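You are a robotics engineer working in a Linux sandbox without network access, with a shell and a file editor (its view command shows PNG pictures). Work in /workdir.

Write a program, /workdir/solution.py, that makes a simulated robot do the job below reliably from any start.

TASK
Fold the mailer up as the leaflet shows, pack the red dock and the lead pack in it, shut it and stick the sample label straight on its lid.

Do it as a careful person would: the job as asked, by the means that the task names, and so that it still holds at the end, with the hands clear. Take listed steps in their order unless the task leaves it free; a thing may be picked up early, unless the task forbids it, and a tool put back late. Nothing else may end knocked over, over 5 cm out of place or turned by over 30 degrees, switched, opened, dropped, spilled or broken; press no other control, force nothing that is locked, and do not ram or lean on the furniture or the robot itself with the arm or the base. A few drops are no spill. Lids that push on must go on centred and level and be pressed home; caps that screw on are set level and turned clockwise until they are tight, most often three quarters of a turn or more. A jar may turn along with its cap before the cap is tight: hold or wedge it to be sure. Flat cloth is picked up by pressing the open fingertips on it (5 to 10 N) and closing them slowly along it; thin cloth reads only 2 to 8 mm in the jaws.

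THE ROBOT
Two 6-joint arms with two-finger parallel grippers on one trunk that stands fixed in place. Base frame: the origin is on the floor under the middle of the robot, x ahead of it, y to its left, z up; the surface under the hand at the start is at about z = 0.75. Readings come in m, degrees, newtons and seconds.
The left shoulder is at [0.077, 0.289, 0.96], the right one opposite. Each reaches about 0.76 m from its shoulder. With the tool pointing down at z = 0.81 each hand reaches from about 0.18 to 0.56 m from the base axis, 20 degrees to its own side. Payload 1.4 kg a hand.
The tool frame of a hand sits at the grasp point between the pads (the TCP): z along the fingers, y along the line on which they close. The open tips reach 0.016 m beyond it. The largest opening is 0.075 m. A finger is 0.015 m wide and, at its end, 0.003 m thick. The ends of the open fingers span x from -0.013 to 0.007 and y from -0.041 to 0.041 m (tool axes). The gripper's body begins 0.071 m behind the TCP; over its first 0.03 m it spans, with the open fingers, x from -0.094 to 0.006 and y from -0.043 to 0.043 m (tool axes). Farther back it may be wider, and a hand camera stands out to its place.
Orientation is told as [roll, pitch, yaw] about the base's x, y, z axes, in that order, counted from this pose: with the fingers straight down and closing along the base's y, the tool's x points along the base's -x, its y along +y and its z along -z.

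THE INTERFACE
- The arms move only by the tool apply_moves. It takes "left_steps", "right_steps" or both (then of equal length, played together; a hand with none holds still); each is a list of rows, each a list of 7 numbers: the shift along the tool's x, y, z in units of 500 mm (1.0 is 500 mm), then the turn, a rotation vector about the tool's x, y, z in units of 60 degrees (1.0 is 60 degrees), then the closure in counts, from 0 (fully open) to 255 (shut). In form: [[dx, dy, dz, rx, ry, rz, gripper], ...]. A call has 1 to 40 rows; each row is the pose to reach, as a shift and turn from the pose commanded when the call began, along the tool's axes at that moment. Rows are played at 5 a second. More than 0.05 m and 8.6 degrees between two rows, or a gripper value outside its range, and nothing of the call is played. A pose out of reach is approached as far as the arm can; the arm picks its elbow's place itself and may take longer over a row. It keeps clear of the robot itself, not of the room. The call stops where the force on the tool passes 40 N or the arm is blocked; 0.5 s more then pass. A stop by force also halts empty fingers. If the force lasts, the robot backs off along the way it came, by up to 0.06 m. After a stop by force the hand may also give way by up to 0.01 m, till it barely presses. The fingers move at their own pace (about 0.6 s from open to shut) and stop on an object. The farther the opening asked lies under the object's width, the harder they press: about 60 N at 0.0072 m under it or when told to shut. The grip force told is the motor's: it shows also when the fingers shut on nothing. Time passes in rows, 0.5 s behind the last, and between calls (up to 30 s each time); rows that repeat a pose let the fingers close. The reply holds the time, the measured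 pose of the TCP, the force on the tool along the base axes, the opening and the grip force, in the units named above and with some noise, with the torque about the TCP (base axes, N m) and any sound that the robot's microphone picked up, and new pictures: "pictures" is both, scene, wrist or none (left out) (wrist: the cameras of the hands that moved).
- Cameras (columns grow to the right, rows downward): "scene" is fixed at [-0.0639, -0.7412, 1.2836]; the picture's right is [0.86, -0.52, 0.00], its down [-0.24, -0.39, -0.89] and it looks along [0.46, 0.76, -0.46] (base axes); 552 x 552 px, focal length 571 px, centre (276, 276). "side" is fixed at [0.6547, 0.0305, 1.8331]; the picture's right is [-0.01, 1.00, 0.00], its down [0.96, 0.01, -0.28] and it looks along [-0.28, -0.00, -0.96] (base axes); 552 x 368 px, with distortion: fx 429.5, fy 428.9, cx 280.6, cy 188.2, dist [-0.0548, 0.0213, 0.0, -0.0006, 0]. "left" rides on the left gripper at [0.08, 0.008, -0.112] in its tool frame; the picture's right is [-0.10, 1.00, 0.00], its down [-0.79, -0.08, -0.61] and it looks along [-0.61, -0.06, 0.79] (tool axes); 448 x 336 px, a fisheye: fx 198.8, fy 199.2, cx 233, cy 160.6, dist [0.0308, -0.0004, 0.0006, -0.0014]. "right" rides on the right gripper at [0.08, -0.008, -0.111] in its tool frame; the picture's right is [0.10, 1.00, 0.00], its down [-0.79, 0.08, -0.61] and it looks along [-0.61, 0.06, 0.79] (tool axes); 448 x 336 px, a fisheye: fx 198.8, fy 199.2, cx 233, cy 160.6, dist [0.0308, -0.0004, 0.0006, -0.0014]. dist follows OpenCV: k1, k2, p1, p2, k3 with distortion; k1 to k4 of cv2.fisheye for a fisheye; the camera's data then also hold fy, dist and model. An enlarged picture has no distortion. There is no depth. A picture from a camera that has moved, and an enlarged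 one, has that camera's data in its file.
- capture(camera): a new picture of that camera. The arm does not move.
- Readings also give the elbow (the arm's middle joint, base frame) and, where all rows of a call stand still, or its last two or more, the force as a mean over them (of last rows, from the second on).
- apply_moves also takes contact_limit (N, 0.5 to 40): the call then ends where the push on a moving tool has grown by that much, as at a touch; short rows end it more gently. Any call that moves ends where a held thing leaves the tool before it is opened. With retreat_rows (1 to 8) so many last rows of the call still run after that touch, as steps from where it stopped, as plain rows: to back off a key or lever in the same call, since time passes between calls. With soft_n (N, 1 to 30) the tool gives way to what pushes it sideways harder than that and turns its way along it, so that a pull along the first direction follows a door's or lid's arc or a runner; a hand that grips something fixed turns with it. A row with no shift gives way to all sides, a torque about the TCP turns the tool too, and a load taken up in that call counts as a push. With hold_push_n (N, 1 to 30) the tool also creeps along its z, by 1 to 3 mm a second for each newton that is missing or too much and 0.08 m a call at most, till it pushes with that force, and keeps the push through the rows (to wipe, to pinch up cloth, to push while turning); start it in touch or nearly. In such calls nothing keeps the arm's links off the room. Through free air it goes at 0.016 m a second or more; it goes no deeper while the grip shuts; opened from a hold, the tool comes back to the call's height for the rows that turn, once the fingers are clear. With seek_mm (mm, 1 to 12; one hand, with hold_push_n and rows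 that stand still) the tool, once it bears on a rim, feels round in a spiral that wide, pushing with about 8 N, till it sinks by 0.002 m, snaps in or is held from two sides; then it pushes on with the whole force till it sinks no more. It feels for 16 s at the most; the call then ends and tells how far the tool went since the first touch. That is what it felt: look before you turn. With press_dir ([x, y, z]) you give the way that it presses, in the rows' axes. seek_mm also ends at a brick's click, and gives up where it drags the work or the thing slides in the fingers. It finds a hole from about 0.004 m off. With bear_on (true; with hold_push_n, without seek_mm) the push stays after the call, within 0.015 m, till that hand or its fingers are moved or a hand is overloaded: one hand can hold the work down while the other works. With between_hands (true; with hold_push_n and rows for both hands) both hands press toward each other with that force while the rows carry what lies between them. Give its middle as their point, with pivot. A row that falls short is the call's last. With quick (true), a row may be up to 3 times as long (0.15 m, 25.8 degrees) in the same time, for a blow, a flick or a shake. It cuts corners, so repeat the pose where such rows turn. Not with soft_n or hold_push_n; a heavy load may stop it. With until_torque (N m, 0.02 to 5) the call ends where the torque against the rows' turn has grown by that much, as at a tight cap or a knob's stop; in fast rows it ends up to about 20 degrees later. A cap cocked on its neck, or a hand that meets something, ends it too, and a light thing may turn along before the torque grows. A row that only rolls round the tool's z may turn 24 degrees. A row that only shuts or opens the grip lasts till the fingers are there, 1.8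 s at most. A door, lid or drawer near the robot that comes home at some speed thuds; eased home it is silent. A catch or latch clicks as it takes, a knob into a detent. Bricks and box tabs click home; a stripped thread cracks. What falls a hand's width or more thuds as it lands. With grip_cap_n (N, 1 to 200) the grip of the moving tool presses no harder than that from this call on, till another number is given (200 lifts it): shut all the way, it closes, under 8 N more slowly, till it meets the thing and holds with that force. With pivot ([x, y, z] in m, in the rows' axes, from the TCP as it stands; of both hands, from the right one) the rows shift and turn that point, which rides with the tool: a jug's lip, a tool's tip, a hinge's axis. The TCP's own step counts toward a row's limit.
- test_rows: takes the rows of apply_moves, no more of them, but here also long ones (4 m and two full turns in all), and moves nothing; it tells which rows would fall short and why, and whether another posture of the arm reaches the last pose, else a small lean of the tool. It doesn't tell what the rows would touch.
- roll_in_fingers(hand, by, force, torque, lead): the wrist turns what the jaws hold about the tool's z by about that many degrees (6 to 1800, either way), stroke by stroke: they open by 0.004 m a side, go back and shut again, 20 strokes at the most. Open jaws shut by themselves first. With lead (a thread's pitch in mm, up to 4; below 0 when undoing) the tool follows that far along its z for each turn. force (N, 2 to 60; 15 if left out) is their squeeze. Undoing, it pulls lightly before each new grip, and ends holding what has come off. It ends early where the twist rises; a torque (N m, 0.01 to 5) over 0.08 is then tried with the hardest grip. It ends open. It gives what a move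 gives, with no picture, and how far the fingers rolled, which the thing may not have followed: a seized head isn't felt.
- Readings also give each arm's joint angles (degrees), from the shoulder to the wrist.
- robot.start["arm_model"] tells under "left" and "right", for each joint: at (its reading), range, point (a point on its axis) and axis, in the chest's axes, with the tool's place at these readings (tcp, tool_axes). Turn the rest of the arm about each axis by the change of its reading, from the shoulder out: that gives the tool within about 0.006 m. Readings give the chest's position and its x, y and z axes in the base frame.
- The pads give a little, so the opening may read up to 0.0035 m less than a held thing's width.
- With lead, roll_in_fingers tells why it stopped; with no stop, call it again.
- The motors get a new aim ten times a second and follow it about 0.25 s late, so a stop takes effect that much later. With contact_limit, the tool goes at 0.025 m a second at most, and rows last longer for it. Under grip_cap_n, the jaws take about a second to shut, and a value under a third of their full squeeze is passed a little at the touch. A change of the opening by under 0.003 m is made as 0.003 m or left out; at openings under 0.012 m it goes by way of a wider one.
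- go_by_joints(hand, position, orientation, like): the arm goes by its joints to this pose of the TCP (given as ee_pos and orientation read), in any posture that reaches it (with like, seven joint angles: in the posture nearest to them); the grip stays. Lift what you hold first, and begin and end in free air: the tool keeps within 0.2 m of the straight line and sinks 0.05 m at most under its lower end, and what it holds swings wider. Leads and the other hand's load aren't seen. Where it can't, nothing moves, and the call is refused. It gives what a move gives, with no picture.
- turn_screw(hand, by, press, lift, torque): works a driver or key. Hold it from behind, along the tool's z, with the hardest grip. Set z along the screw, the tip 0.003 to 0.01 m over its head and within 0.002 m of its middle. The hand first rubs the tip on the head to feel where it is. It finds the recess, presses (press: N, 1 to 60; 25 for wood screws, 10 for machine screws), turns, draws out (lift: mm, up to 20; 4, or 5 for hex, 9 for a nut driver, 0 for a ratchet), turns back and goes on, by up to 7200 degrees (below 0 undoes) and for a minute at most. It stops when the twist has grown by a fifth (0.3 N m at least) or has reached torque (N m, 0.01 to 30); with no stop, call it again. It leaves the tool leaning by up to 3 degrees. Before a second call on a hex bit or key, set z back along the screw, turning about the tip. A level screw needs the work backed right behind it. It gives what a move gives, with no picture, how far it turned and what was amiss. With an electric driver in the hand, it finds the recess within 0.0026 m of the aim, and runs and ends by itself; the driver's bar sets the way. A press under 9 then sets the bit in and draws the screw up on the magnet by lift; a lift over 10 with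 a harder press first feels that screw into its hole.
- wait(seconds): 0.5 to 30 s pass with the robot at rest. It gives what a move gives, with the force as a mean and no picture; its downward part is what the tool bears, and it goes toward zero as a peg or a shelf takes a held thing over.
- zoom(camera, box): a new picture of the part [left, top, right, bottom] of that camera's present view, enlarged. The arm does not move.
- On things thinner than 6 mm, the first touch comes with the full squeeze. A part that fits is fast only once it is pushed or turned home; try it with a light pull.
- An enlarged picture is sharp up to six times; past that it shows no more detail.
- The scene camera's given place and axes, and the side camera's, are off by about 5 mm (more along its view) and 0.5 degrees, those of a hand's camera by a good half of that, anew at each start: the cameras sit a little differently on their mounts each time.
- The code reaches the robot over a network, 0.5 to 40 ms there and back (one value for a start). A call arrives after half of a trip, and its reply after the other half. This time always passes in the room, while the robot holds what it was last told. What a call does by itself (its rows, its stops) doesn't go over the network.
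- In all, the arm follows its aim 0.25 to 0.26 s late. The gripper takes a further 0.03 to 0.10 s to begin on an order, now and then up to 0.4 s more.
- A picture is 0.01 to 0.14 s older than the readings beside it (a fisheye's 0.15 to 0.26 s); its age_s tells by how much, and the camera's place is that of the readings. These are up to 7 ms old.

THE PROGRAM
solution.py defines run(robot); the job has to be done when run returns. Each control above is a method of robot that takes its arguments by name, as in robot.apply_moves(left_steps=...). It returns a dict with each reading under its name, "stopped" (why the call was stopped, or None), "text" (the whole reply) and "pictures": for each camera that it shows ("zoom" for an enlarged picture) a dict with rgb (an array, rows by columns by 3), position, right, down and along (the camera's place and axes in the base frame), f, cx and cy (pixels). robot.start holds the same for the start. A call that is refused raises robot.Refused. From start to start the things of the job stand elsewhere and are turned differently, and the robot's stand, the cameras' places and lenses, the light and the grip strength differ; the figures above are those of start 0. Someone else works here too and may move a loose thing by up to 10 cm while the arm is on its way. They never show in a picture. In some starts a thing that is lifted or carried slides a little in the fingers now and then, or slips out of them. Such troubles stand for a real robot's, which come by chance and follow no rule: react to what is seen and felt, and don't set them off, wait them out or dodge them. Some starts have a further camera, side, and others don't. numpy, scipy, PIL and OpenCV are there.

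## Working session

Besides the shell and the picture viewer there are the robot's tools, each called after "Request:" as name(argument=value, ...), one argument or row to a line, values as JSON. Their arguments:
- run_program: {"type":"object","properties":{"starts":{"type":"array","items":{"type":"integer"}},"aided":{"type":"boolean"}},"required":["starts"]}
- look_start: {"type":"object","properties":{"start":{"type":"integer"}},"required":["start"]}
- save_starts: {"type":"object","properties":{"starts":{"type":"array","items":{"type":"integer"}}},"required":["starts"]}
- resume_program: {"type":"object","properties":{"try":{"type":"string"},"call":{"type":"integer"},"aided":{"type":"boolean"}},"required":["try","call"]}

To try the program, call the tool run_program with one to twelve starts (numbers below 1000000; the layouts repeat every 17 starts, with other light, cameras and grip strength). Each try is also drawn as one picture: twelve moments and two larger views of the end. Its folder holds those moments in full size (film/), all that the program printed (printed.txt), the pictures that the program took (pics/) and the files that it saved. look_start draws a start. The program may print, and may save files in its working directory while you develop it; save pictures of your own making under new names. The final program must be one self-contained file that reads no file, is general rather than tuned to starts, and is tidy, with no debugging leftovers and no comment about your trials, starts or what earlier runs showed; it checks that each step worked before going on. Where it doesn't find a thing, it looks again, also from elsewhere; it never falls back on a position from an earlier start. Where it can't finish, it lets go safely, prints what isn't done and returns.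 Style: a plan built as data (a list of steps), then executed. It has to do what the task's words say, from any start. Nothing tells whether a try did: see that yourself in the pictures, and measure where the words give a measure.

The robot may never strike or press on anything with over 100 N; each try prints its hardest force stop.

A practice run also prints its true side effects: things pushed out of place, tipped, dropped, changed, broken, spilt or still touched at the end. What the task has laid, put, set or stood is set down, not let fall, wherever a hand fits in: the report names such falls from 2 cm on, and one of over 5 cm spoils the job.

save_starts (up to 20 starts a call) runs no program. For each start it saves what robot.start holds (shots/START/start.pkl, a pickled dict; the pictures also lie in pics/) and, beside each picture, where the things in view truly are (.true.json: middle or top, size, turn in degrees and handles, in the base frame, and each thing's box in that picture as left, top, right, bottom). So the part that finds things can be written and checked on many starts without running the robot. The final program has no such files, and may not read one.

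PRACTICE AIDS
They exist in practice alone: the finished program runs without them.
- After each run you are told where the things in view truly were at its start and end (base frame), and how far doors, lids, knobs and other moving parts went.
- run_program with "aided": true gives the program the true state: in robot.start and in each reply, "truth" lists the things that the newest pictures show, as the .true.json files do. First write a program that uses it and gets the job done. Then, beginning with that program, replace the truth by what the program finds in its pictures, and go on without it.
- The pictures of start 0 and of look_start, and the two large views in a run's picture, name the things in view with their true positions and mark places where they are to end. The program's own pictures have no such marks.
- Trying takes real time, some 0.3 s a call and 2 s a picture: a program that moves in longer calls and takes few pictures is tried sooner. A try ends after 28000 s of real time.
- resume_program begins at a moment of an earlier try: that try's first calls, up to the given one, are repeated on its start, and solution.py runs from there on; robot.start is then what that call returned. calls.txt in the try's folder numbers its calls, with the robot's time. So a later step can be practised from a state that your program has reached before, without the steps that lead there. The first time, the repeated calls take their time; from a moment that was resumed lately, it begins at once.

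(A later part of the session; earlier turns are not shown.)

```bash
cd /workdir && cat src/a_geom.py src/d_blank.py src/e_room.py
```

```text
import contextlib
import copy
import re
from collections import Counter, namedtuple

import numpy as np
import cv2
from scipy.ndimage import map_coordinates
from scipy.optimize import least_squares
from scipy.spatial import ConvexHull
from scipy.spatial.transform import Rotation

# ---------------------------------------------------------------- geometry
TABLE_Z = 0.75
DOWN = np.diag([-1.0, 1.0, -1.0])
EX, EY, EZ = np.eye(3)


class Trouble(Exception):
    """A step that could not be done."""


class NoRoom(Trouble):
    """A step that the arms have no room or reach for."""


def rv(v):
    """Rotation matrices of rotation vectors."""
    v = np.array(v, float)
    return Rotation.from_rotvec(v.reshape(-1, 3)).as_matrix().reshape(v.shape + (3,))


def rot(axis, degrees):
    return rv(np.asarray(axis, float) * np.radians(degrees)[..., None])


def log_rot(R):
    return Rotation.from_matrix(R.reshape(-1, 3, 3)).as_rotvec().reshape(R.shape[:-1])


def turned(R, v):
    return (R @ np.asarray(v, float)[..., None])[..., 0]


def pose(R, p):
    T = np.zeros(np.broadcast_shapes(np.shape(R)[:-2], np.shape(p)[:-1]) + (4, 4))
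    T[..., :3, :3], T[..., :3, 3], T[..., 3, 3] = R, p, 1
    return T


def shift(p):
    return pose(np.eye(3), p)


def turn_about(point, axis, degrees):
    R = rot(axis, degrees)
    return pose(R, point - turned(R, point))


def inv(T):
    R = T[..., :3, :3].swapaxes(-1, -2)
    return pose(R, -turned(R, T[..., :3, 3]))


def apply(T, P):
    """Points moved by one pose, or a list of points moved by each of many poses."""
    P = np.asarray(P, float) @ T[..., :3, :3].swapaxes(-1, -2)
    return P + (T[..., None, :3, 3] if P.ndim >= T.ndim > 2 else T[..., :3, 3])


def blend(A, B, t):
    t = np.asarray(t, float)[..., None]
    return pose(A[:3, :3] @ rv(t * log_rot(A[:3, :3].T @ B[:3, :3])), A[:3, 3] + t * (B[:3, 3] - A[:3, 3]))


def gap(A, B):
    """Distance (m) and angle (degrees) between poses."""
    D = inv(A) @ B
    return norm(D[..., :3, 3]), np.degrees(norm(log_rot(D[..., :3, :3])))


def norm(v):
    return np.linalg.norm(v, axis=-1)


def unit(v):
    v = np.asarray(v, float)
    return v / norm(v)[..., None]


def mm(*v):
    return np.array(v, float) / 1000


def wrap(degrees, period=360):
    return (degrees + period / 2) % period - period / 2


def flat_pose(x, y, yaw, z=TABLE_Z):
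    return pose(rot(EZ, yaw), np.stack(np.broadcast_arrays(x, y, z), -1))


def yaw_of(T):
    return np.degrees(np.arctan2(T[..., 1, 0], T[..., 0, 0]))


def tool_axes(roll, pitch, yaw):
    return rot(EZ, yaw) @ rot(EY, pitch) @ rot(EX, roll) @ DOWN


def pointing(fingers, camera):
    """Tool axes with the fingers along one direction and the camera's side toward another."""
    z = unit(fingers)
    y = unit(np.cross(z, camera))
    return np.stack(np.broadcast_arrays(np.cross(y, z), y, z), -1)


def search(cost, size, first=None, count=160, rounds=7, spread=1.0):
    """Lowest cost found by sampling ever closer round the best samples, and where it lies."""
    best = np.zeros(size) if first is None else first
    X = best + spread * RANDOM.standard_normal((3 * count, size))
    for k in range(rounds):
        X[0] = best
        costs = cost(X)
        order = np.argsort(costs)
        best, lowest, parents = X[order[0]], costs[order[0]], X[order[:max(2, 14 - 2 * k)]]
        X = parents[RANDOM.integers(len(parents), size=count)]
        X = X + spread * 0.45 * 0.72 ** k * RANDOM.standard_normal(X.shape) * (RANDOM.random(X.shape) < 0.6)
    return lowest, best


RANDOM = np.random.default_rng(0)

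# ---------------------------------------------------------------- the mailer's die-cut (mm)
# Mailer frame: origin under the middle of the floor, x toward the lid, y to the left.
CARD = 0.0016
FLOOR_X, FLOOR_Y, EAR_Y, WING_Y = 51.0, 80.9, 78.4, 72.7
LID_X, TUCK_X, TOP_Y, INNER_Y = 114.6, 214.6, 145.0, 149.6


def both_halves(half):
    return half + [(x, -y) for x, y in half[::-1]]


def die_cut():
    """name: (parent, point on the crease, axis of the fold, outline)."""
    notch = [(-114.6 + 11 * np.cos(a), 11 * np.sin(a)) for a in np.radians([15, 50, 90])]
    ear = [(53, EAR_Y), (53, 121), (57.5, 125.1), (97, 125), (111.5, 100.3), (113, EAR_Y)]
    wing = [(117.3, WING_Y), (118.5, 82), (121.7, 90.4), (127, 99.3), (136.3, 109.5), (147, 119),
            (159.3, 128.1), (189.7, 128.1), (209.7, WING_Y)]
    cut = {
        'floor': (None, (0, 0), EY, both_halves([(-FLOOR_X, FLOOR_Y), (FLOOR_X, FLOOR_Y)])),
        'front': ('floor', (-FLOOR_X, 0), EY, both_halves(notch + [(-LID_X, EAR_Y), (-FLOOR_X, EAR_Y)])),
        'back': ('floor', (FLOOR_X, 0), -EY, both_halves([(FLOOR_X, EAR_Y), (LID_X, EAR_Y)])),
        'lid': ('back', (LID_X, 0), -EY, both_halves([(LID_X, WING_Y), (TUCK_X, WING_Y)])),
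        'tuck': ('lid', (TUCK_X, 0), -EY, both_halves([(TUCK_X, 68.4), (251, 68.4), (259.3, 66.7), (267, 61.2), (271.3, 54), (273, 46)])),
    }
    for name, s in SIDE.items():
        def side(parent, y, outline):
            return parent, (0, s * y), s * EX, [(a, s * b) for a, b in outline]
        cut['front ear ' + name] = side('front', EAR_Y, [(-x, y) for x, y in ear])
        cut['back ear ' + name] = side('back', EAR_Y, ear)
        cut['wing ' + name] = side('lid', WING_Y, wing)
        cut['outer ' + name] = side('floor', FLOOR_Y, [(-52, FLOOR_Y), (-52, TOP_Y), (52, TOP_Y), (52, FLOOR_Y)])
        cut['top ' + name] = side('outer ' + name, TOP_Y, [(-48.5, TOP_Y), (-48.3, INNER_Y), (48.3, INNER_Y), (48.5, TOP_Y)])
        cut['inner ' + name] = side('top ' + name, INNER_Y, [(-48.3, INNER_Y), (-45.3, 211.6), (-10.8, 211.6), (-7.5, 213.4),
                                                             (7.5, 213.4), (10.8, 211.6), (45.3, 211.6), (48.3, INNER_Y)])
    return {name: (parent, np.r_[mm(*at), CARD / 2], axis, np.c_[np.array(outline) / 1000, np.full(len(outline), CARD / 2)])
            for name, (parent, at, axis, outline) in cut.items()}


PANELS = die_cut()


def panel_poses(M, folds):
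    """Where each panel is, as a move of its place in the flat blank."""
    poses = {}
    for name, (parent, at, axis, _) in PANELS.items():
        poses[name] = M @ folds.get(name, np.eye(4)) if parent is None else poses[parent] @ turn_about(at, axis, folds.get(name, 0.0))
    return poses


def blank_mask(step, reach):
    n = int(round(reach / step))
    mask = np.zeros((2 * n + 1, 2 * n + 1), np.uint8)
    for _, _, _, outline in PANELS.values():
        cv2.fillPoly(mask, [np.round((outline[:, 1::-1] / step + n) * 16).astype(np.int32)], 1, shift=4)
    return mask


def edge_samples(outline, spacing):
    """Points along an outline with their directions and outward normals."""
    centre, samples = outline.mean(0), []
    for a, b in zip(outline, np.roll(outline, -1, 0)):
        length = np.linalg.norm(b - a)
        if length > 0.007:
            along = (b - a) / length
            out = np.cross(along, EZ)
            out *= np.sign(out @ (a - centre))
            n = max(1, int(length / spacing))
            samples += [(a + (b - a) * (k + 0.5) / n, along, out) for k in range(n)]
    return np.array(samples).reshape(-1, 3, 3)


def blank_rim():
    samples = np.concatenate([edge_samples(outline, 0.005) for _, _, _, outline in PANELS.values()])
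    beyond = np.round((samples[:, 0, :2] + 0.004 * samples[:, 2, :2]) / 0.001).astype(int) + 300
    return samples[blank_mask(0.001, 0.3)[beyond[:, 0], beyond[:, 1]] == 0]


RIM = blank_rim()


def find_blank(views):
    """Rough pose of the flat blank and how well it matches (1 at best)."""
    step = 0.005
    xs, ys = np.arange(-0.3, 1.2, step), np.arange(-0.9, 0.9, step)
    grid = np.stack(np.meshgrid(xs, ys, [TABLE_Z], indexing='ij'), -1)[:, :, 0]
    total, weight = np.zeros(grid.shape[:2]), np.zeros(grid.shape[:2])
    for view in views:
        uv = view.project(grid)
        rgb, seen = view.colours(uv), view.inside(uv)
        card, bench = is_card(rgb) & seen, is_bench(rgb) & seen
        total += card * 1.0 - bench
        weight += card | bench
    evidence = (total / np.maximum(weight, 1)).astype(np.float32)
    mask = blank_mask(step, 0.32).astype(np.float32)
    around = cv2.dilate(mask, cv2.getStructuringElement(cv2.MORPH_ELLIPSE, (13, 13))) - mask
    pattern, n = (mask / mask.sum() - around / around.sum()) / 2, len(mask) // 2
    best = (-1, None)
    for yaw in range(-120, 121, 3):
        turned = cv2.warpAffine(pattern, cv2.getRotationMatrix2D((n, n), yaw, 1), pattern.shape)
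        _, score, _, (j, i) = cv2.minMaxLoc(cv2.matchTemplate(evidence, turned, cv2.TM_CCORR))
        if score > best[0]:
            best = (score, flat_pose(xs[i + n], ys[j + n], yaw))
    return best[1], best[0]


def camera_from_blank(view, M, searches=(28, 20, 14, 9, 6, 4, 3)):
    """The camera's pose against the flat blank's rim, or None."""
    P, along, out = apply(M, RIM[:, 0]), RIM[:, 1] @ M[:3, :3].T, RIM[:, 2] @ M[:3, :3].T
    T = view.T.copy()
    for reach in searches:
        uv = view.project(P, T)
        normal = unit((view.project(P + 0.001 * along, T) - uv)[:, ::-1] * [-1, 1])
        normal *= np.sign(((view.project(P + 0.001 * out, T) - uv) * normal).sum(1))[:, None]
        s = np.arange(-reach - 3, reach + 3.1, 0.5)
        line = uv[:, None] + normal[:, None] * s[:, None]
        rgb = view.colours(line)
        drop = rgb[:, 5:-7, 0] - rgb[:, 7:-5, 0]
        rim = is_card(rgb[:, :-12]) & is_bench(rgb[:, 12:]) & view.inside(line[:, 6:-6], 4)
        k = np.where(rim, drop, -1).argmax(1)
        i = np.arange(len(k))
        good = rim[i, k] & (k > 0) & (k < drop.shape[1] - 1)
        if good.sum() < 50:
            return None
        i, k, normal = i[good], k[good], normal[good]
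        a, b, c = drop[i, k - 1], drop[i, k], drop[i, k + 1]
        found = uv[i] + normal * (s[k + 6] + 0.5 * np.clip(0.5 * (a - c) / (a - 2 * b + c - 1e-6), -1, 1))[:, None]

        def misfit(x):
            return ((view.project(P[i], T @ pose(rv(x[:3]), x[3:])) - found) * normal).sum(1)
        for _ in range(3):
            r = misfit(np.zeros(6))
            J = np.stack([(misfit(d) - r) / 1e-5 for d in 1e-5 * np.eye(6)], 1)
            w = 1 / (1 + (4 * r / reach) ** 2)
            x = -np.linalg.solve(J.T @ (J * w[:, None]) + np.diag([1e2] * 3 + [1e4] * 3), J.T @ (w * r))
            T = T @ pose(rv(x[:3]), x[3:])
    return T if np.median(np.abs(r)) < 0.5 else None


# ---------------------------------------------------------------- room for the arms
def slab(outline, low, high):
    """The bounding planes of a convex outline that is thick from low to high."""
    corners = cv2.convexHull(np.float32(outline)[:, :2] * 1000)
    corners = cv2.approxPolyDP(corners, 1.5, True)[:, 0] / 1000
    sides = np.insert(ConvexHull(corners).equations, 2, 0, 1)
    return np.r_[np.resize(sides, (8, 4)), [[0, 0, 1, -high], [0, 0, -1, low]]]


def block(T, length, width, low, high):
    return slab(np.array([[1, 1], [1, -1], [-1, -1], [-1, 1]]) * [length / 2, width / 2], low, high) @ inv(T)


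PANEL_SLABS = np.array([slab(outline, 0, CARD) for _, _, _, outline in PANELS.values()])
BODY = {'trunk': block(np.eye(4), 0.31, 0.94, 0.0, 0.925),
        **{hand + ' shoulder': block(shift([0.06, 0.3 * s, 0]), 0.11, 0.1, 0.9, 1.03) for hand, s in SIDE.items()}}
BENCH_CORNER, BENCH_CELL = np.array([0.0, -0.8, TABLE_Z]), 0.008
WANTED = np.clip(0.15 * FROM_TIP, 0.002, 0.015)


def slab_distances(slabs, points):
    d = np.float32(slabs.swapaxes(0, 1).reshape(-1, 4)) @ np.float32(np.insert(points.reshape(-1, 3), 3, 1, 1).T)
    d = d.reshape(10, len(slabs), *points.shape[:-1])
    side, face = d[:8].max(0), d[8:].max(0)
    return np.hypot(np.maximum(side, 0), np.maximum(face, 0)) + np.minimum(np.maximum(side, face), 0)


class Room:
    """The mailer as it was last seen, and what else stands on the bench."""

    def __init__(self):
        self.M, self.folds, self.worked, self.tried = None, {}, {}, Counter()
        self.places, self.things, self.bench, self.unseen = {}, {}, None, BODY['trunk']
        self.clicked, self.packed, self.carried, self.wing_arm = set(), set(), 0, None
        self.placed, self.label, self.pressed = False, None, False

    def free_bench(self, points):
        return map_coordinates(self.bench, np.moveaxis((points - BENCH_CORNER) / BENCH_CELL, -1, 0)[:2], order=1, mode='nearest')

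    def crowding(self, balls, folds=None, touching=(), reach=0.03, moves=None):
        """For each arm in a batch: 0 with room to spare, 1 where it touches something, more where it cuts into it.

        The last bit of the fingers may touch what is named in touching. moves shifts the mailer, for each arm anew."""
        names, slabs, near = ['bench', 'unseen', *BODY, *self.things], [], balls[:, :-4]
        d = [near[None, ..., 2] - TABLE_Z - CARD, slab_distances(np.array([self.unseen, *BODY.values(), *self.things.values()]), near)]
        if self.M is not None:
            for k, (name, T) in enumerate(panel_poses(self.M, {**self.folds, **(folds or {})}).items()):
                if T[2, 2] < 0.999 or abs(T[2, 3] - TABLE_Z) > 0.002:
                    names.append(name)
                    slabs.append(PANEL_SLABS[k] @ inv(T))
        if slabs:
            d.append(slab_distances(np.array(slabs), near if moves is None else apply(inv(moves), near)))
        d = np.concatenate(d) - RADII[:-4]
        for k, name in enumerate(names):
            if name in touching:
                d[k][:, FROM_TIP[:-4] < (0.015 if name == 'bench' else reach)] = 1
        return np.maximum(1 - d.min(0) / WANTED[:-4], 0).max(1)


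class Sweep:
    """The space that an arm takes up, as a grid of distances."""
    CELL, FAR = 0.008, 0.075

    def __init__(self, balls):
        balls = np.c_[balls.reshape(-1, 3), np.resize(RADII, balls.size // 3)]
        balls = balls[np.unique(np.round(balls / [0.004, 0.004, 0.004, 0.001]), axis=0, return_index=True)[1]]
        self.corner = balls[:, :3].min(0) - 0.135
        self.grid = np.full(np.ceil((balls[:, :3].max(0) + 0.135 - self.corner) / self.CELL).astype(int), self.FAR, np.float32)
        for *centre, radius in balls:
            at, n = (centre - self.corner) / self.CELL, (radius + self.FAR) / self.CELL
            window = tuple(slice(int(c - n) + 1, int(c + n) + 1) for c in at)
            x, y, z = (np.float32((np.arange(w.start, w.stop) - c) * self.CELL) ** 2 for w, c in zip(window, at))
            np.minimum(self.grid[window], np.sqrt(x[:, None, None] + y[:, None] + z) - np.float32(radius), out=self.grid[window])

    def crowding(self, balls):
        d = map_coordinates(self.grid, np.moveaxis((balls - self.corner) / self.CELL, -1, 0), order=1, cval=self.FAR)
        return np.maximum(1 - ((d - RADII).min(-1) - 0.006) / 0.02, 0)


def near_trunk(balls):
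    """0 for a hand that is well clear of the trunk, 1 where the robot would refuse the command."""
    hand = slice(len(RADII) - sum(map(len, LINKS.values())))
    return np.maximum(1.6 - (slab_distances(BODY['trunk'][None], balls[:, hand])[0] - RADII[hand]).min(1) / 0.018, 0)


def strain(q):
    """0 for joints well inside their range, 1 at a stop."""
    return np.maximum(1 - joint_margin(q) / 12, 0)
```

```bash
cd /workdir && cat src/b_kin.py src/c_cam.py src/f_rig.py
```

```text
# ---------------------------------------------------------------- arm model
# A hand's pose has the tool's axes and its origin between the fingertips.
SIDE = {'left': 1, 'right': -1}
JOINT_RANGE = np.radians([[-148, 173], [-88, 118], [22, 175], [-88, 88], [2, 178], [-118, 118]])
FRICTION = np.radians([0.35, 1.1, 0.65, 0.68, 0.8, 0.65])     # how far a joint trails its command
BACKLASH = np.radians([0.19, 0.05, 0.06, 0.1, 0.12, 0.14])
STIFFNESS = np.array([80.0, 80, 80, 10, 10, 10])              # N m per radian
SAG = np.radians([0, 0.1, 0.22, 0.2, 0.5, 0])                 # per N m of gravity load
TIP = shift(mm(1, 0, 16))                                     # from the TCP
OPEN, SHUT = 0.075, 0.0


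def arm_chain(s):
    points = np.array([[.06, .3 * s, .9191], [.08, .3 * s, .96], [.08, .3 * s, 1.224],
                       [.02, .3 * s, 1.469], [.02, .3 * s, 1.543], [.02, .3 * s, 1.543]])
    axes = np.array([-s * EZ, EY, EY, EY, -s * EX, EY])
    return points, axes, pose([[1, 0, 0], [0, 0, -s], [0, s, 0]], [.064, .1337 * s, 1.543]) @ TIP


CHAIN = {hand: arm_chain(s) for hand, s in SIDE.items()}


def link_moves(hand, q):
    """How each link has moved from its place in the stretched arm."""
    points, axes, _ = CHAIN[hand]
    T = turn_about(points, axes, np.degrees(q))
    for j in range(1, 6):
        T[..., j, :, :] = T[..., j - 1, :, :] @ T[..., j, :, :]
    return T


def fk(hand, q):
    return link_moves(hand, q)[..., 5, :, :] @ CHAIN[hand][2]


def ik(hand, T):
    """Joint angles for poses of the hand; out of reach, the elbow passes its range."""
    s, x, z = SIDE[hand], T[..., :3, 0], T[..., :3, 2]
    wrist = T[..., :3, 3] - 0.045 * x - 0.1823 * z - [0.06, 0.3 * s, 0.96]
    heading = np.arctan2(wrist[..., 1], wrist[..., 0])
    ahead = np.stack([np.cos(heading), np.sin(heading), 0 * heading], -1)
    pitch = np.arctan2((z * ahead).sum(-1), z[..., 2]) % (2 * np.pi)
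    x0 = ahead * np.cos(pitch)[..., None] - EZ * np.sin(pitch)[..., None]
    r, h = norm(wrist[..., :2]) - 0.02 - 0.074 * np.sin(pitch), wrist[..., 2] - 0.074 * np.cos(pitch)
    upper, fore = 0.264, np.hypot(0.06, 0.245)
    c = (r * r + h * h - upper ** 2 - fore ** 2) / (2 * upper * fore)
    bend = np.arccos(np.clip(c, -1, 1)) - np.maximum(c - 1, 0)
    q2, q3 = np.arctan2(r, h) - np.arctan2(fore * np.sin(bend), upper + fore * np.cos(bend)), bend + np.arctan2(0.06, 0.245)
    return np.stack([-s * heading, q2, q3, pitch - q2 - q3, np.arccos(np.clip(-s * np.cross(ahead, z)[..., 2], -1, 1)),
                     np.arctan2(-s * (x * np.cross(z, x0)).sum(-1), (x * x0).sum(-1))], -1)


def joint_margin(q):
    """Degrees left to the nearest joint stop."""
    return np.degrees(np.minimum(q - JOINT_RANGE[:, 0], JOINT_RANGE[:, 1] - q).min(-1))


def joint_lines(hand, q):
    T, (points, axes, tool) = link_moves(hand, q), CHAIN[hand]
    return turned(T[..., :3, :3], points) + T[..., :3, 3], turned(T[..., :3, :3], axes), T[..., 5, :, :] @ tool


def gravity_load(hand, q):
    P, A, T = joint_lines(hand, q)
    masses = [(P[..., 1:3, :].mean(-2), 1.2, 2), (P[..., 2:4, :].mean(-2), 1.0, 3),
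              (P[..., 4, :] + 0.04 * SIDE[hand] * A[..., 4, :], 0.4, 4), (apply(T, mm(-45, 0, -126)), 0.9, 6)]
    return sum(9.81 * mass * np.cross(centre[..., None, :] - P, A)[..., 2] * (np.arange(6) < n) for centre, mass, n in masses)


def wrench(push):
    """A force, with no torque unless it comes with one."""
    return np.concatenate([push, np.zeros(np.shape(push))], -1)[..., :6]


def give(hand, q, push):
    """How far each joint's command must lead for the fingertips to push with that force (and torque)."""
    P, A, T = joint_lines(hand, q)
    return turned(np.concatenate([np.cross(A, T[..., None, :3, 3] - P), A], -1), wrench(push)) / STIFFNESS


def beads(a, b, radius, n):
    """A row of balls from a to b: x, y, z and radius, given in mm."""
    return np.linspace([*a, np.ravel(radius)[0]], [*b, np.ravel(radius)[-1]], n) / 1000


# The arm as balls: one finger and the hand in the hand's axes, the links as in the stretched left arm.
FINGER = np.concatenate([beads((3, 1.3, -3), (2, 3, -28), (2.5, 4.5), 4), beads((-3, 1.3, -3), (-13, 3, -28), (2.5, 4.5), 4),
                         beads((-1, 5, -42), (-5, 10, -66), (7, 12), 3), beads((-23, 5, -42), (-62, 10, -68), (7, 12), 4),
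                         beads((-82, 11, -83), (-8, 11, -83), 14, 4)])
HAND = np.concatenate([beads((-45, 0, -150), (-45, 0, -125), 34, 2), beads((84, 0, -135), (84, 0, -135), 21, 1),
                       beads((5, 0, -150), (52, 0, -141), 11, 3), beads((-85, 0, -115), (-85, 0, -115), 24, 1)]
                      + [beads((-76, y, -102), (-12, y, -102), 19, 3) for y in (-29, 0, 29)])
LINKS = {4: beads((20, 305, 1543), (20, 270, 1543), 38, 2), 3: beads((-20, 300, 1500), (-45, 300, 1543), 40, 2),
         2: beads((20, 300, 1469), (20, 300, 1224), 42, 7), 1: beads((80, 300, 1224), (80, 300, 1030), 48, 4)}
RADII = np.concatenate([FINGER, FINGER, HAND, *LINKS.values()])[:, 3]
FROM_TIP = np.r_[-FINGER[:, 2], -FINGER[:, 2], -HAND[:, 2], np.full(sum(map(len, LINKS.values())), 0.2)]


def arm_balls(hand, q, opening):
    """Centres of the arm's balls."""
    T = link_moves(hand, q)
    finger = FINGER[:, :3] + np.asarray(opening, float)[..., None, None] * EY / 2
    tool = T[..., 5, :, :] @ CHAIN[hand][2]
    return np.concatenate([apply(tool, finger), apply(tool, finger * [1, -1, 1]), apply(tool, HAND[:, :3])]
                          + [apply(T[..., j, :, :], balls[:, :3] * [1, SIDE[hand], 1]) for j, balls in LINKS.items()], -2)


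# ---------------------------------------------------------------- cameras
class View:
    """One picture with its camera."""

    def __init__(self, data):
        self.rgb = np.asarray(data['rgb'])
        axes = np.array([data['right'], data['down'], data['along']], float).T
        self.told = pose(Rotation.from_matrix(axes).as_matrix(), data['position'])
        self.T = self.told.copy()
        self.f = np.array([data['f'], data.get('fy', data['f'])], float)
        self.c = np.array([data['cx'], data['cy']], float) - 0.5
        self.dist = data.get('dist')
        self.fisheye = data.get('model') == 'fisheye'
        self.size = np.array(self.rgb.shape[1::-1])
        self.smooth = cv2.GaussianBlur(self.rgb.astype(np.float32), (0, 0), 0.6)

    def project(self, P, T=None):
        T = self.T if T is None else T
        d = (np.asarray(P, float) - T[:3, 3]) @ T[:3, :3]
        xy, z, k = d[..., :2], d[..., 2:], self.dist
        if self.fisheye:
            r = np.linalg.norm(xy, axis=-1, keepdims=True) + 1e-12
            t = np.arctan2(r, z)
            u = np.minimum(t, 1.6) ** 2
            xy = xy / r * t * (1 + u * (k[0] + u * (k[1] + u * (k[2] + u * k[3]))))
        else:
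            xy = xy / np.maximum(z, 1e-3)
            if k is not None:
                u = np.minimum((xy ** 2).sum(-1, keepdims=True), 2.0)
                xy = xy * (1 + u * (k[0] + u * (k[1] + u * k[4])))
        return self.c + self.f * xy

    def rays(self, uv):
        """Unit directions, in the camera's axes, of pixels."""
        seen = (np.asarray(uv, float) - self.c) / self.f
        r = np.linalg.norm(seen, axis=-1, keepdims=True) + 1e-12
        t, k = r, self.dist
        for _ in range(6 if k is not None else 0):
            u = np.minimum(t, 1.5) ** 2
            t = r / (1 + u * (k[0] + u * (k[1] + u * (k[2] + u * k[3] if self.fisheye else k[4]))))
        if not self.fisheye:
            t = np.arctan(t)
        return np.concatenate([seen / r * np.sin(t), np.cos(t)], -1)

    def on_plane(self, uv, z):
        d = self.rays(uv) @ self.T[:3, :3].T
        return self.T[:3, 3] + d * ((z - self.T[2, 3]) / d[..., 2:])

    def inside(self, uv, margin=2):
        ok = ((uv > margin) & (uv < self.size - 1 - margin)).all(-1)
        if self.fisheye:
            ok &= np.linalg.norm(uv - self.size / 2, axis=-1) < 0.47 * self.size[0] - margin
        return ok

    def colours(self, uv):
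        shape = uv.shape[:-1]
        at = [uv[..., 1].ravel(), uv[..., 0].ravel()]
        return np.stack([map_coordinates(self.smooth[..., k], at, order=1, mode='nearest') for k in range(3)], -1).reshape(shape + (3,))


def warmth(rgb):
    """About +0.2 on brown card, below 0 on the blue bench, near 0 on greys."""
    return (rgb[..., 0] - rgb[..., 2]) / (rgb.sum(-1) + 30)


def is_card(rgb):
    r, g, b = rgb[..., 0], rgb[..., 1], rgb[..., 2]
    return (warmth(rgb) > 0.08) & (g > 0.6 * r) & (r > g) & (r > 45)


def is_bench(rgb):
    return (warmth(rgb) < -0.06) & (rgb[..., 2] > 0.85 * rgb[..., 1])


# ---------------------------------------------------------------- motion
NO_PUSH, FULL_SQUEEZE = np.zeros(3), 200
LEANS = rot(unit(RANDOM.standard_normal((1500, 3))), np.linspace(0, 45, 1500))


class Arm:
    """One arm: its readings, its command, and how its true pose differs from what is read."""

    def __init__(self, hand, reading):
        self.hand, self.s = hand, SIDE[hand]
        self.offset, self.lean, self.mount = np.zeros(6), np.zeros(6), np.eye(4)
        self.opening, self.sent_opening, self.at_work, self.load = OPEN, OPEN, False, None
        self.update(reading)
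        self.relax()

    def update(self, reading):
        h = self.hand
        self.told = pose(tool_axes(*reading[h + '_orientation']), reading[h + '_ee_pos']) @ TIP
        self.q = ik(h, self.told)
        self.width = reading[h + '_gripper_width']
        self.force = np.array(reading[h + '_contact_force'], float)

    def relax(self):
        """The command has become the measured pose."""
        self.command, self.aim, self.push, self.queue = self.q.copy(), self.q.copy(), NO_PUSH, np.zeros((0, 7))

    def error(self, q, lean=0.0):
        return self.offset + SAG * gravity_load(self.hand, q) - BACKLASH * lean

    def true_pose(self, q, lean=0.0):
        return fk(self.hand, q + self.error(q, lean))

    @property
    def pose(self):
        return self.true_pose(self.q, self.lean)

    @property
    def goal(self):
        return self.true_pose(self.aim)

    def solve(self, T):
        """Joint readings at which the hand truly is at T."""
        q = ik(self.hand, T)
        return q - self.error(q)

    def within_reach(self, T, margin=8):
        """T, leaned about the fingertips no more than the arm needs, or None."""
        leaned = pose(LEANS @ T[:3, :3], T[:3, 3])
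        fine = joint_margin(self.solve(leaned)) > margin
        return leaned[fine.argmax()] if fine.any() else None

    def bodies(self, T=None, opening=None, push=None):
        """The arm's balls where it truly is and where its command lies."""
        T, opening, push = (self.goal, self.opening, self.push) if T is None else (T, opening, push)
        q = self.solve(T)
        return arm_balls(self.hand, np.stack([ik(self.hand, T), q + give(self.hand, q, push)]), opening)

    def commands(self, q, openings, pushes):
        """The joint command for each step of a way: led by friction and by the push."""
        leans, last = [], self.aim if self.push.any() or len(self.queue) else self.q
        for step in q:
            self.lean = np.clip(self.lean + (step - last) / np.radians(0.2), -1, 1)
            leans.append(self.lean)
            last = step
        self.aim, self.push, self.opening = q[-1], pushes[-1], openings[-1]
        return np.c_[q + (0.85 * FRICTION + BACKLASH) * np.array(leans) + give(self.hand, q, pushes), openings]

    def queued(self, count=0):
        """The last command sent and those that wait, the last one repeated till so many wait."""
        rows = np.r_[[[*self.command, self.sent_opening]], self.queue]
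        return rows[np.minimum(np.arange(max(count + 1, len(rows))), len(rows) - 1)]

    def rows(self, count):
        """Takes so many commands off the queue, as rows."""
        commands, self.queue = self.queued(count)[1:count + 1], self.queue[count:]
        D = TIP @ inv(fk(self.hand, self.command)) @ fk(self.hand, commands[:, :6]) @ inv(TIP)
        self.command, self.sent_opening = commands[-1, :6], commands[-1, 6]
        closure = np.clip(255 * (1 - commands[:, 6] / OPEN), 0, 255)
        return np.c_[D[:, :3, 3] / 0.5, np.degrees(log_rot(D[:, :3, :3])) / 60, closure].tolist()


def resample(values, counts):
    """Each stretch between two rows of values cut into so many steps."""
    return np.concatenate([np.linspace(a, b, n + 1)[1:] for a, b, n in zip(values, values[1:], counts)])


def steps_for(poses, step, turn):
    distance, angle = gap(poses[:-1], poses[1:])
    return np.ceil(np.maximum(np.maximum(distance / step, angle / turn), 1e-6)).astype(int)


class Rig:
    """Both arms, the cameras and the room."""

    def __init__(self, robot):
        self.robot, self.reply, self.room, self.clicks, self.squeeze = robot, robot.start, Room(), 0, FULL_SQUEEZE
        self.arms = {hand: Arm(hand, robot.start) for hand in SIDE}
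        self.left, self.right = self.arms.values()

    def other(self, arm):
        return self.right if arm is self.left else self.left

    def call(self, name, **arguments):
        reply = getattr(self.robot, name)(**arguments)
        if 'left_ee_pos' in reply:
            for line in reply['text'].split('\n'):  # DEV
                if line and not line.startswith(('t:', 'left_', 'right_', 'chest', 'left joints', 'right joints')):  # DEV
                    log('   !', self.robot.n, line[:170])  # DEV
            self.reply = reply
            self.clicks += len(re.findall('heard:.*click', reply['text']))
            for arm in self.arms.values():
                arm.update(reply)
        return reply

    def enqueue(self, arm, commands):
        """Queues joint commands in rows that are short enough, as early as the other arm's queue leaves room for them."""
        other, commands = self.other(arm), np.r_[arm.queued()[-1:], commands]
        commands = resample(commands, steps_for(fk(arm.hand, commands[:, :6]) @ inv(TIP), 0.046, 8.2))
        start, theirs = len(arm.queue), other.queue[len(arm.queue):]
        if len(theirs):
            mine, theirs = arm_balls(arm.hand, commands[:, :6], commands[:, 6]), arm_balls(other.hand, theirs[:, :6], theirs[:, 6])
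            apart = np.array([(norm(theirs[:, :, None] - balls) - RADII[:, None] - RADII).min((1, 2)) for balls in mine])
            row, their_row = np.nonzero(apart < np.minimum(0.03, apart[:, -1:] - 0.003))
            start += min(max(their_row - row + 3, default=0), len(theirs))
        arm.queue = np.r_[arm.queued(start)[1:], commands]

    def flush(self):
        """Plays all that is queued. Card that gives way between the fingers ends a call and drops both commands, but not the move."""
        while count := min(40, max(len(arm.queue) for arm in self.arms.values())):
            queues = {arm: arm.queued() for arm in self.arms.values()}
            reply = self.call('apply_moves', **{arm.hand + '_steps': arm.rows(count) for arm in queues if len(arm.queue)}, grip_cap_n=self.squeeze)
            if gave_way := re.search(r'row (\d+).*left the tool', reply['stopped'] or ''):
                for arm in queues:
                    arm.command, arm.queue = arm.q.copy(), arm.queue[:0]
                for arm, queue in queues.items():
                    self.enqueue(arm, queue[min(int(gave_way[1]), len(queue) - 1):])
            elif reply['stopped'] or 'out of reach' in reply['text']:
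                self.relax()
                raise Trouble('a move fell short: %s' % (reply['stopped'] or 'out of reach'))

    def relax(self):
        """Sends each hand to where it is, so that its command is known again."""
        for hand, arm in self.arms.items():
            with contextlib.suppress(self.robot.Refused):
                self.call('go_by_joints', hand=hand, position=list(self.reply[hand + '_ee_pos']), orientation=list(self.reply[hand + '_orientation']))
            arm.relax()

    def wait(self, seconds):
        self.flush()
        self.call('wait', seconds=seconds)

    def move(self, arm, poses, opening=None, push=NO_PUSH, step=0.028, turn=5.0):
        """Queues straight lines through the poses, leaning a little at the end of its reach."""
        poses = np.r_[[arm.goal], np.reshape(poses, (-1, 4, 4))]
        for k in np.nonzero(joint_margin(arm.solve(poses)) < 1.5)[0]:
            if k and (leaned := arm.within_reach(poses[k], 2.5)) is not None and gap(leaned, poses[k])[1] < 8:
                poses[k] = leaned
        extras = np.zeros((len(poses), 7))
        extras[0], extras[1:, 0], extras[1:, 1:] = [arm.opening, *wrench(arm.push)], arm.opening if opening is None else opening, wrench(push)
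        change, swing = np.diff(extras, axis=0), np.degrees(abs(np.diff(arm.solve(poses), axis=0))).max(1)
        counts = np.ceil(np.max([steps_for(poses, step, turn), norm(change[:, 1:4] / [2.5, 2.5, 5.5]), abs(change[:, 0]) / 0.014, swing / 6], 0)).astype(int)
        q = arm.solve(np.concatenate([blend(A, B, np.arange(1, n + 1) / n) for A, B, n in zip(poses, poses[1:], counts)]))
        if joint_margin(q).min() < 1:
            raise Trouble('the %s hand cannot reach %s' % (arm.hand, np.round(poses[-1, :3, 3], 2)))
        extras = resample(extras, counts)
        self.enqueue(arm, arm.commands(q, extras[:, 0], extras[:, 1:]))

    def travel(self, arm, T, opening=None, touching=()):
        """Queues a curve through free air to T that keeps the arm clear."""
        opening = arm.opening if opening is None else opening
        first, last, others = arm.aim, arm.solve(T), Sweep(self.other(arm).bodies())
        if joint_margin(last) < 1:
            raise Trouble('the %s hand cannot reach %s' % (arm.hand, np.round(T[:3, 3], 2)))
        scale = np.radians([12, 12, 15, 15, 15, 20])

        def curve(X, t):
            t = t[:, None]
            return first + (last - first) * t + 3 * t * (1 - t) * scale * ((1 - t) * X[:, None, :6] + t * X[:, None, 6:])

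        def opening_at(t):
            return arm.opening + (opening - arm.opening) * np.clip(3 * t - 1, 0, 1)

        def tightness(X):
            t = (1 - np.cos(np.linspace(0, np.pi, 22))) / 2
            q = curve(X, t)
            balls = arm_balls(arm.hand, q + arm.error((first + last) / 2), opening_at(t))
            balls = balls.reshape(-1, *balls.shape[2:])
            tight = np.maximum(self.room.crowding(balls, touching=touching), others.crowding(balls)).reshape(len(X), -1)
            tips = balls[:, 0].reshape(len(X), -1, 3)
            away = np.minimum(norm(tips - tips[:, :1]), norm(tips - tips[:, -1:]))
            loose = self.room.crowding(balls - np.clip(0.3 * away, 0, 0.02).reshape(-1, 1, 1) * EZ, touching=touching).reshape(len(X), -1)
            return np.maximum(np.maximum(tight, 0.6 * np.minimum(loose, 1.5)), strain(q))

        def cost(X):
            tight = tightness(X)
            return (tight ** 2).max(1) + (tight ** 2).mean(1) + 0.01 * (X ** 2).sum(1)
        x = np.zeros(12)
        straight = tightness(x[None])[0]
        if straight.max() > max(0.3, straight[0], straight[-1]) + 0.05:
            x = search(cost, 12, count=24, rounds=6)[1]
            if tightness(x[None]).max() > max(0.92, straight[0] + 0.1):
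                raise Trouble('no way for the %s hand to %s' % (arm.hand, np.round(T[:3, 3], 2)))
        t = np.linspace(0, 1, 41)
        distance, angle = gap(*(lambda P: (P[:-1], P[1:]))(fk(arm.hand, curve(x[None], t)[0])))
        length = np.r_[0, np.cumsum(np.maximum(distance / 0.038, angle / 7.0) + 1e-6)]
        n = int(np.ceil(length[-1])) + 1
        even = np.arange(1, n + 1) / n
        t = np.interp(length[-1] * (even - 0.1 * np.sin(2 * np.pi * even) / np.pi), length, t)
        self.enqueue(arm, arm.commands(curve(x[None], t)[0], opening_at(t), np.zeros((n, 3))))

    def free_pose(self, arm, T, others=None):
        """The pose nearest to T in which the arm has room, or None."""
        T = arm.within_reach(T)
        if T is None:
            return None
        others = others or Sweep(self.other(arm).bodies())

        def poses(X):
            return shift(0.02 * X[..., :3]) @ T @ pose(rv(0.2 * X[..., 3:]), np.zeros(3))

        def tightness(X):
            q = ik(arm.hand, poses(X))
            balls = arm_balls(arm.hand, q, OPEN)
            return np.max([strain(q - arm.offset), self.room.crowding(balls), others.crowding(balls)], 0)
        if tightness(np.zeros((1, 6))) < 0.4:
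            return T
        x = search(lambda X: 30 * tightness(X) ** 2 + (X ** 2).sum(1), 6, count=30, rounds=5)[1]
        return poses(x) if tightness(x[None]) < 0.6 else None

    def rise(self, arm, height=0.05):
        """Draws the hand back along its fingers and upward."""
        T = arm.goal
        T = shift(height * unit(EZ - T[:3, 2])) @ T
        leaned = arm.within_reach(T, 3)
        self.move(arm, T if leaned is None else leaned, step=0.015)

    def clear_way(self, arm, bodies):
        """Sends the arm toward its home if it stands where the other one is to go."""
        sweep = Sweep(bodies)
        if sweep.crowding(arm.bodies()).max() > 0:
            T = self.free_pose(arm, home_pose(arm), sweep)
            self.travel(arm, home_pose(arm) if T is None else T)

    def grip(self, arm, opening, squeeze=FULL_SQUEEZE):
        """The squeeze holds till the next grip."""
        self.flush()
        self.squeeze = squeeze
        self.move(arm, [arm.goal] * 3, opening, arm.push)
        self.flush()

    def calm(self, arm):
        """Queues a rest that is long enough for a sharp picture."""
        self.move(arm, [arm.goal] * 3)

    def settle(self, arm, tolerance=0.0012, tries=3):
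        """Nudges each joint until the hand is where it was sent."""
        self.flush()
        for _ in range(tries):
            if gap(arm.pose, arm.goal)[0] < tolerance:
                break
            miss = arm.aim + BACKLASH * arm.lean - arm.q
            onward = miss * arm.lean > 0
            back = ~onward & (np.abs(miss) > np.radians([0.3, 0.15, 0.17, 0.3, 0.4, 0.6]))
            arm.lean = np.where(back, np.sign(miss), arm.lean)
            lead = arm.command + miss * (onward | back) + back * (1.5 * FRICTION + 2 * BACKLASH) * arm.lean
            self.enqueue(arm, [[*lead, arm.opening]])
            self.flush()

    def hand_view(self, arm, box=None):
        """A picture from a hand at rest, placed by the arm's true pose."""
        self.flush()
        if box is None:
            view = View(self.call('capture', camera=arm.hand)['pictures'][arm.hand])
        else:
            view = View(self.call('zoom', camera=arm.hand, box=list(box))['pictures']['zoom'])
        view.T = arm.pose @ arm.mount @ inv(arm.told) @ view.told
        return view
```

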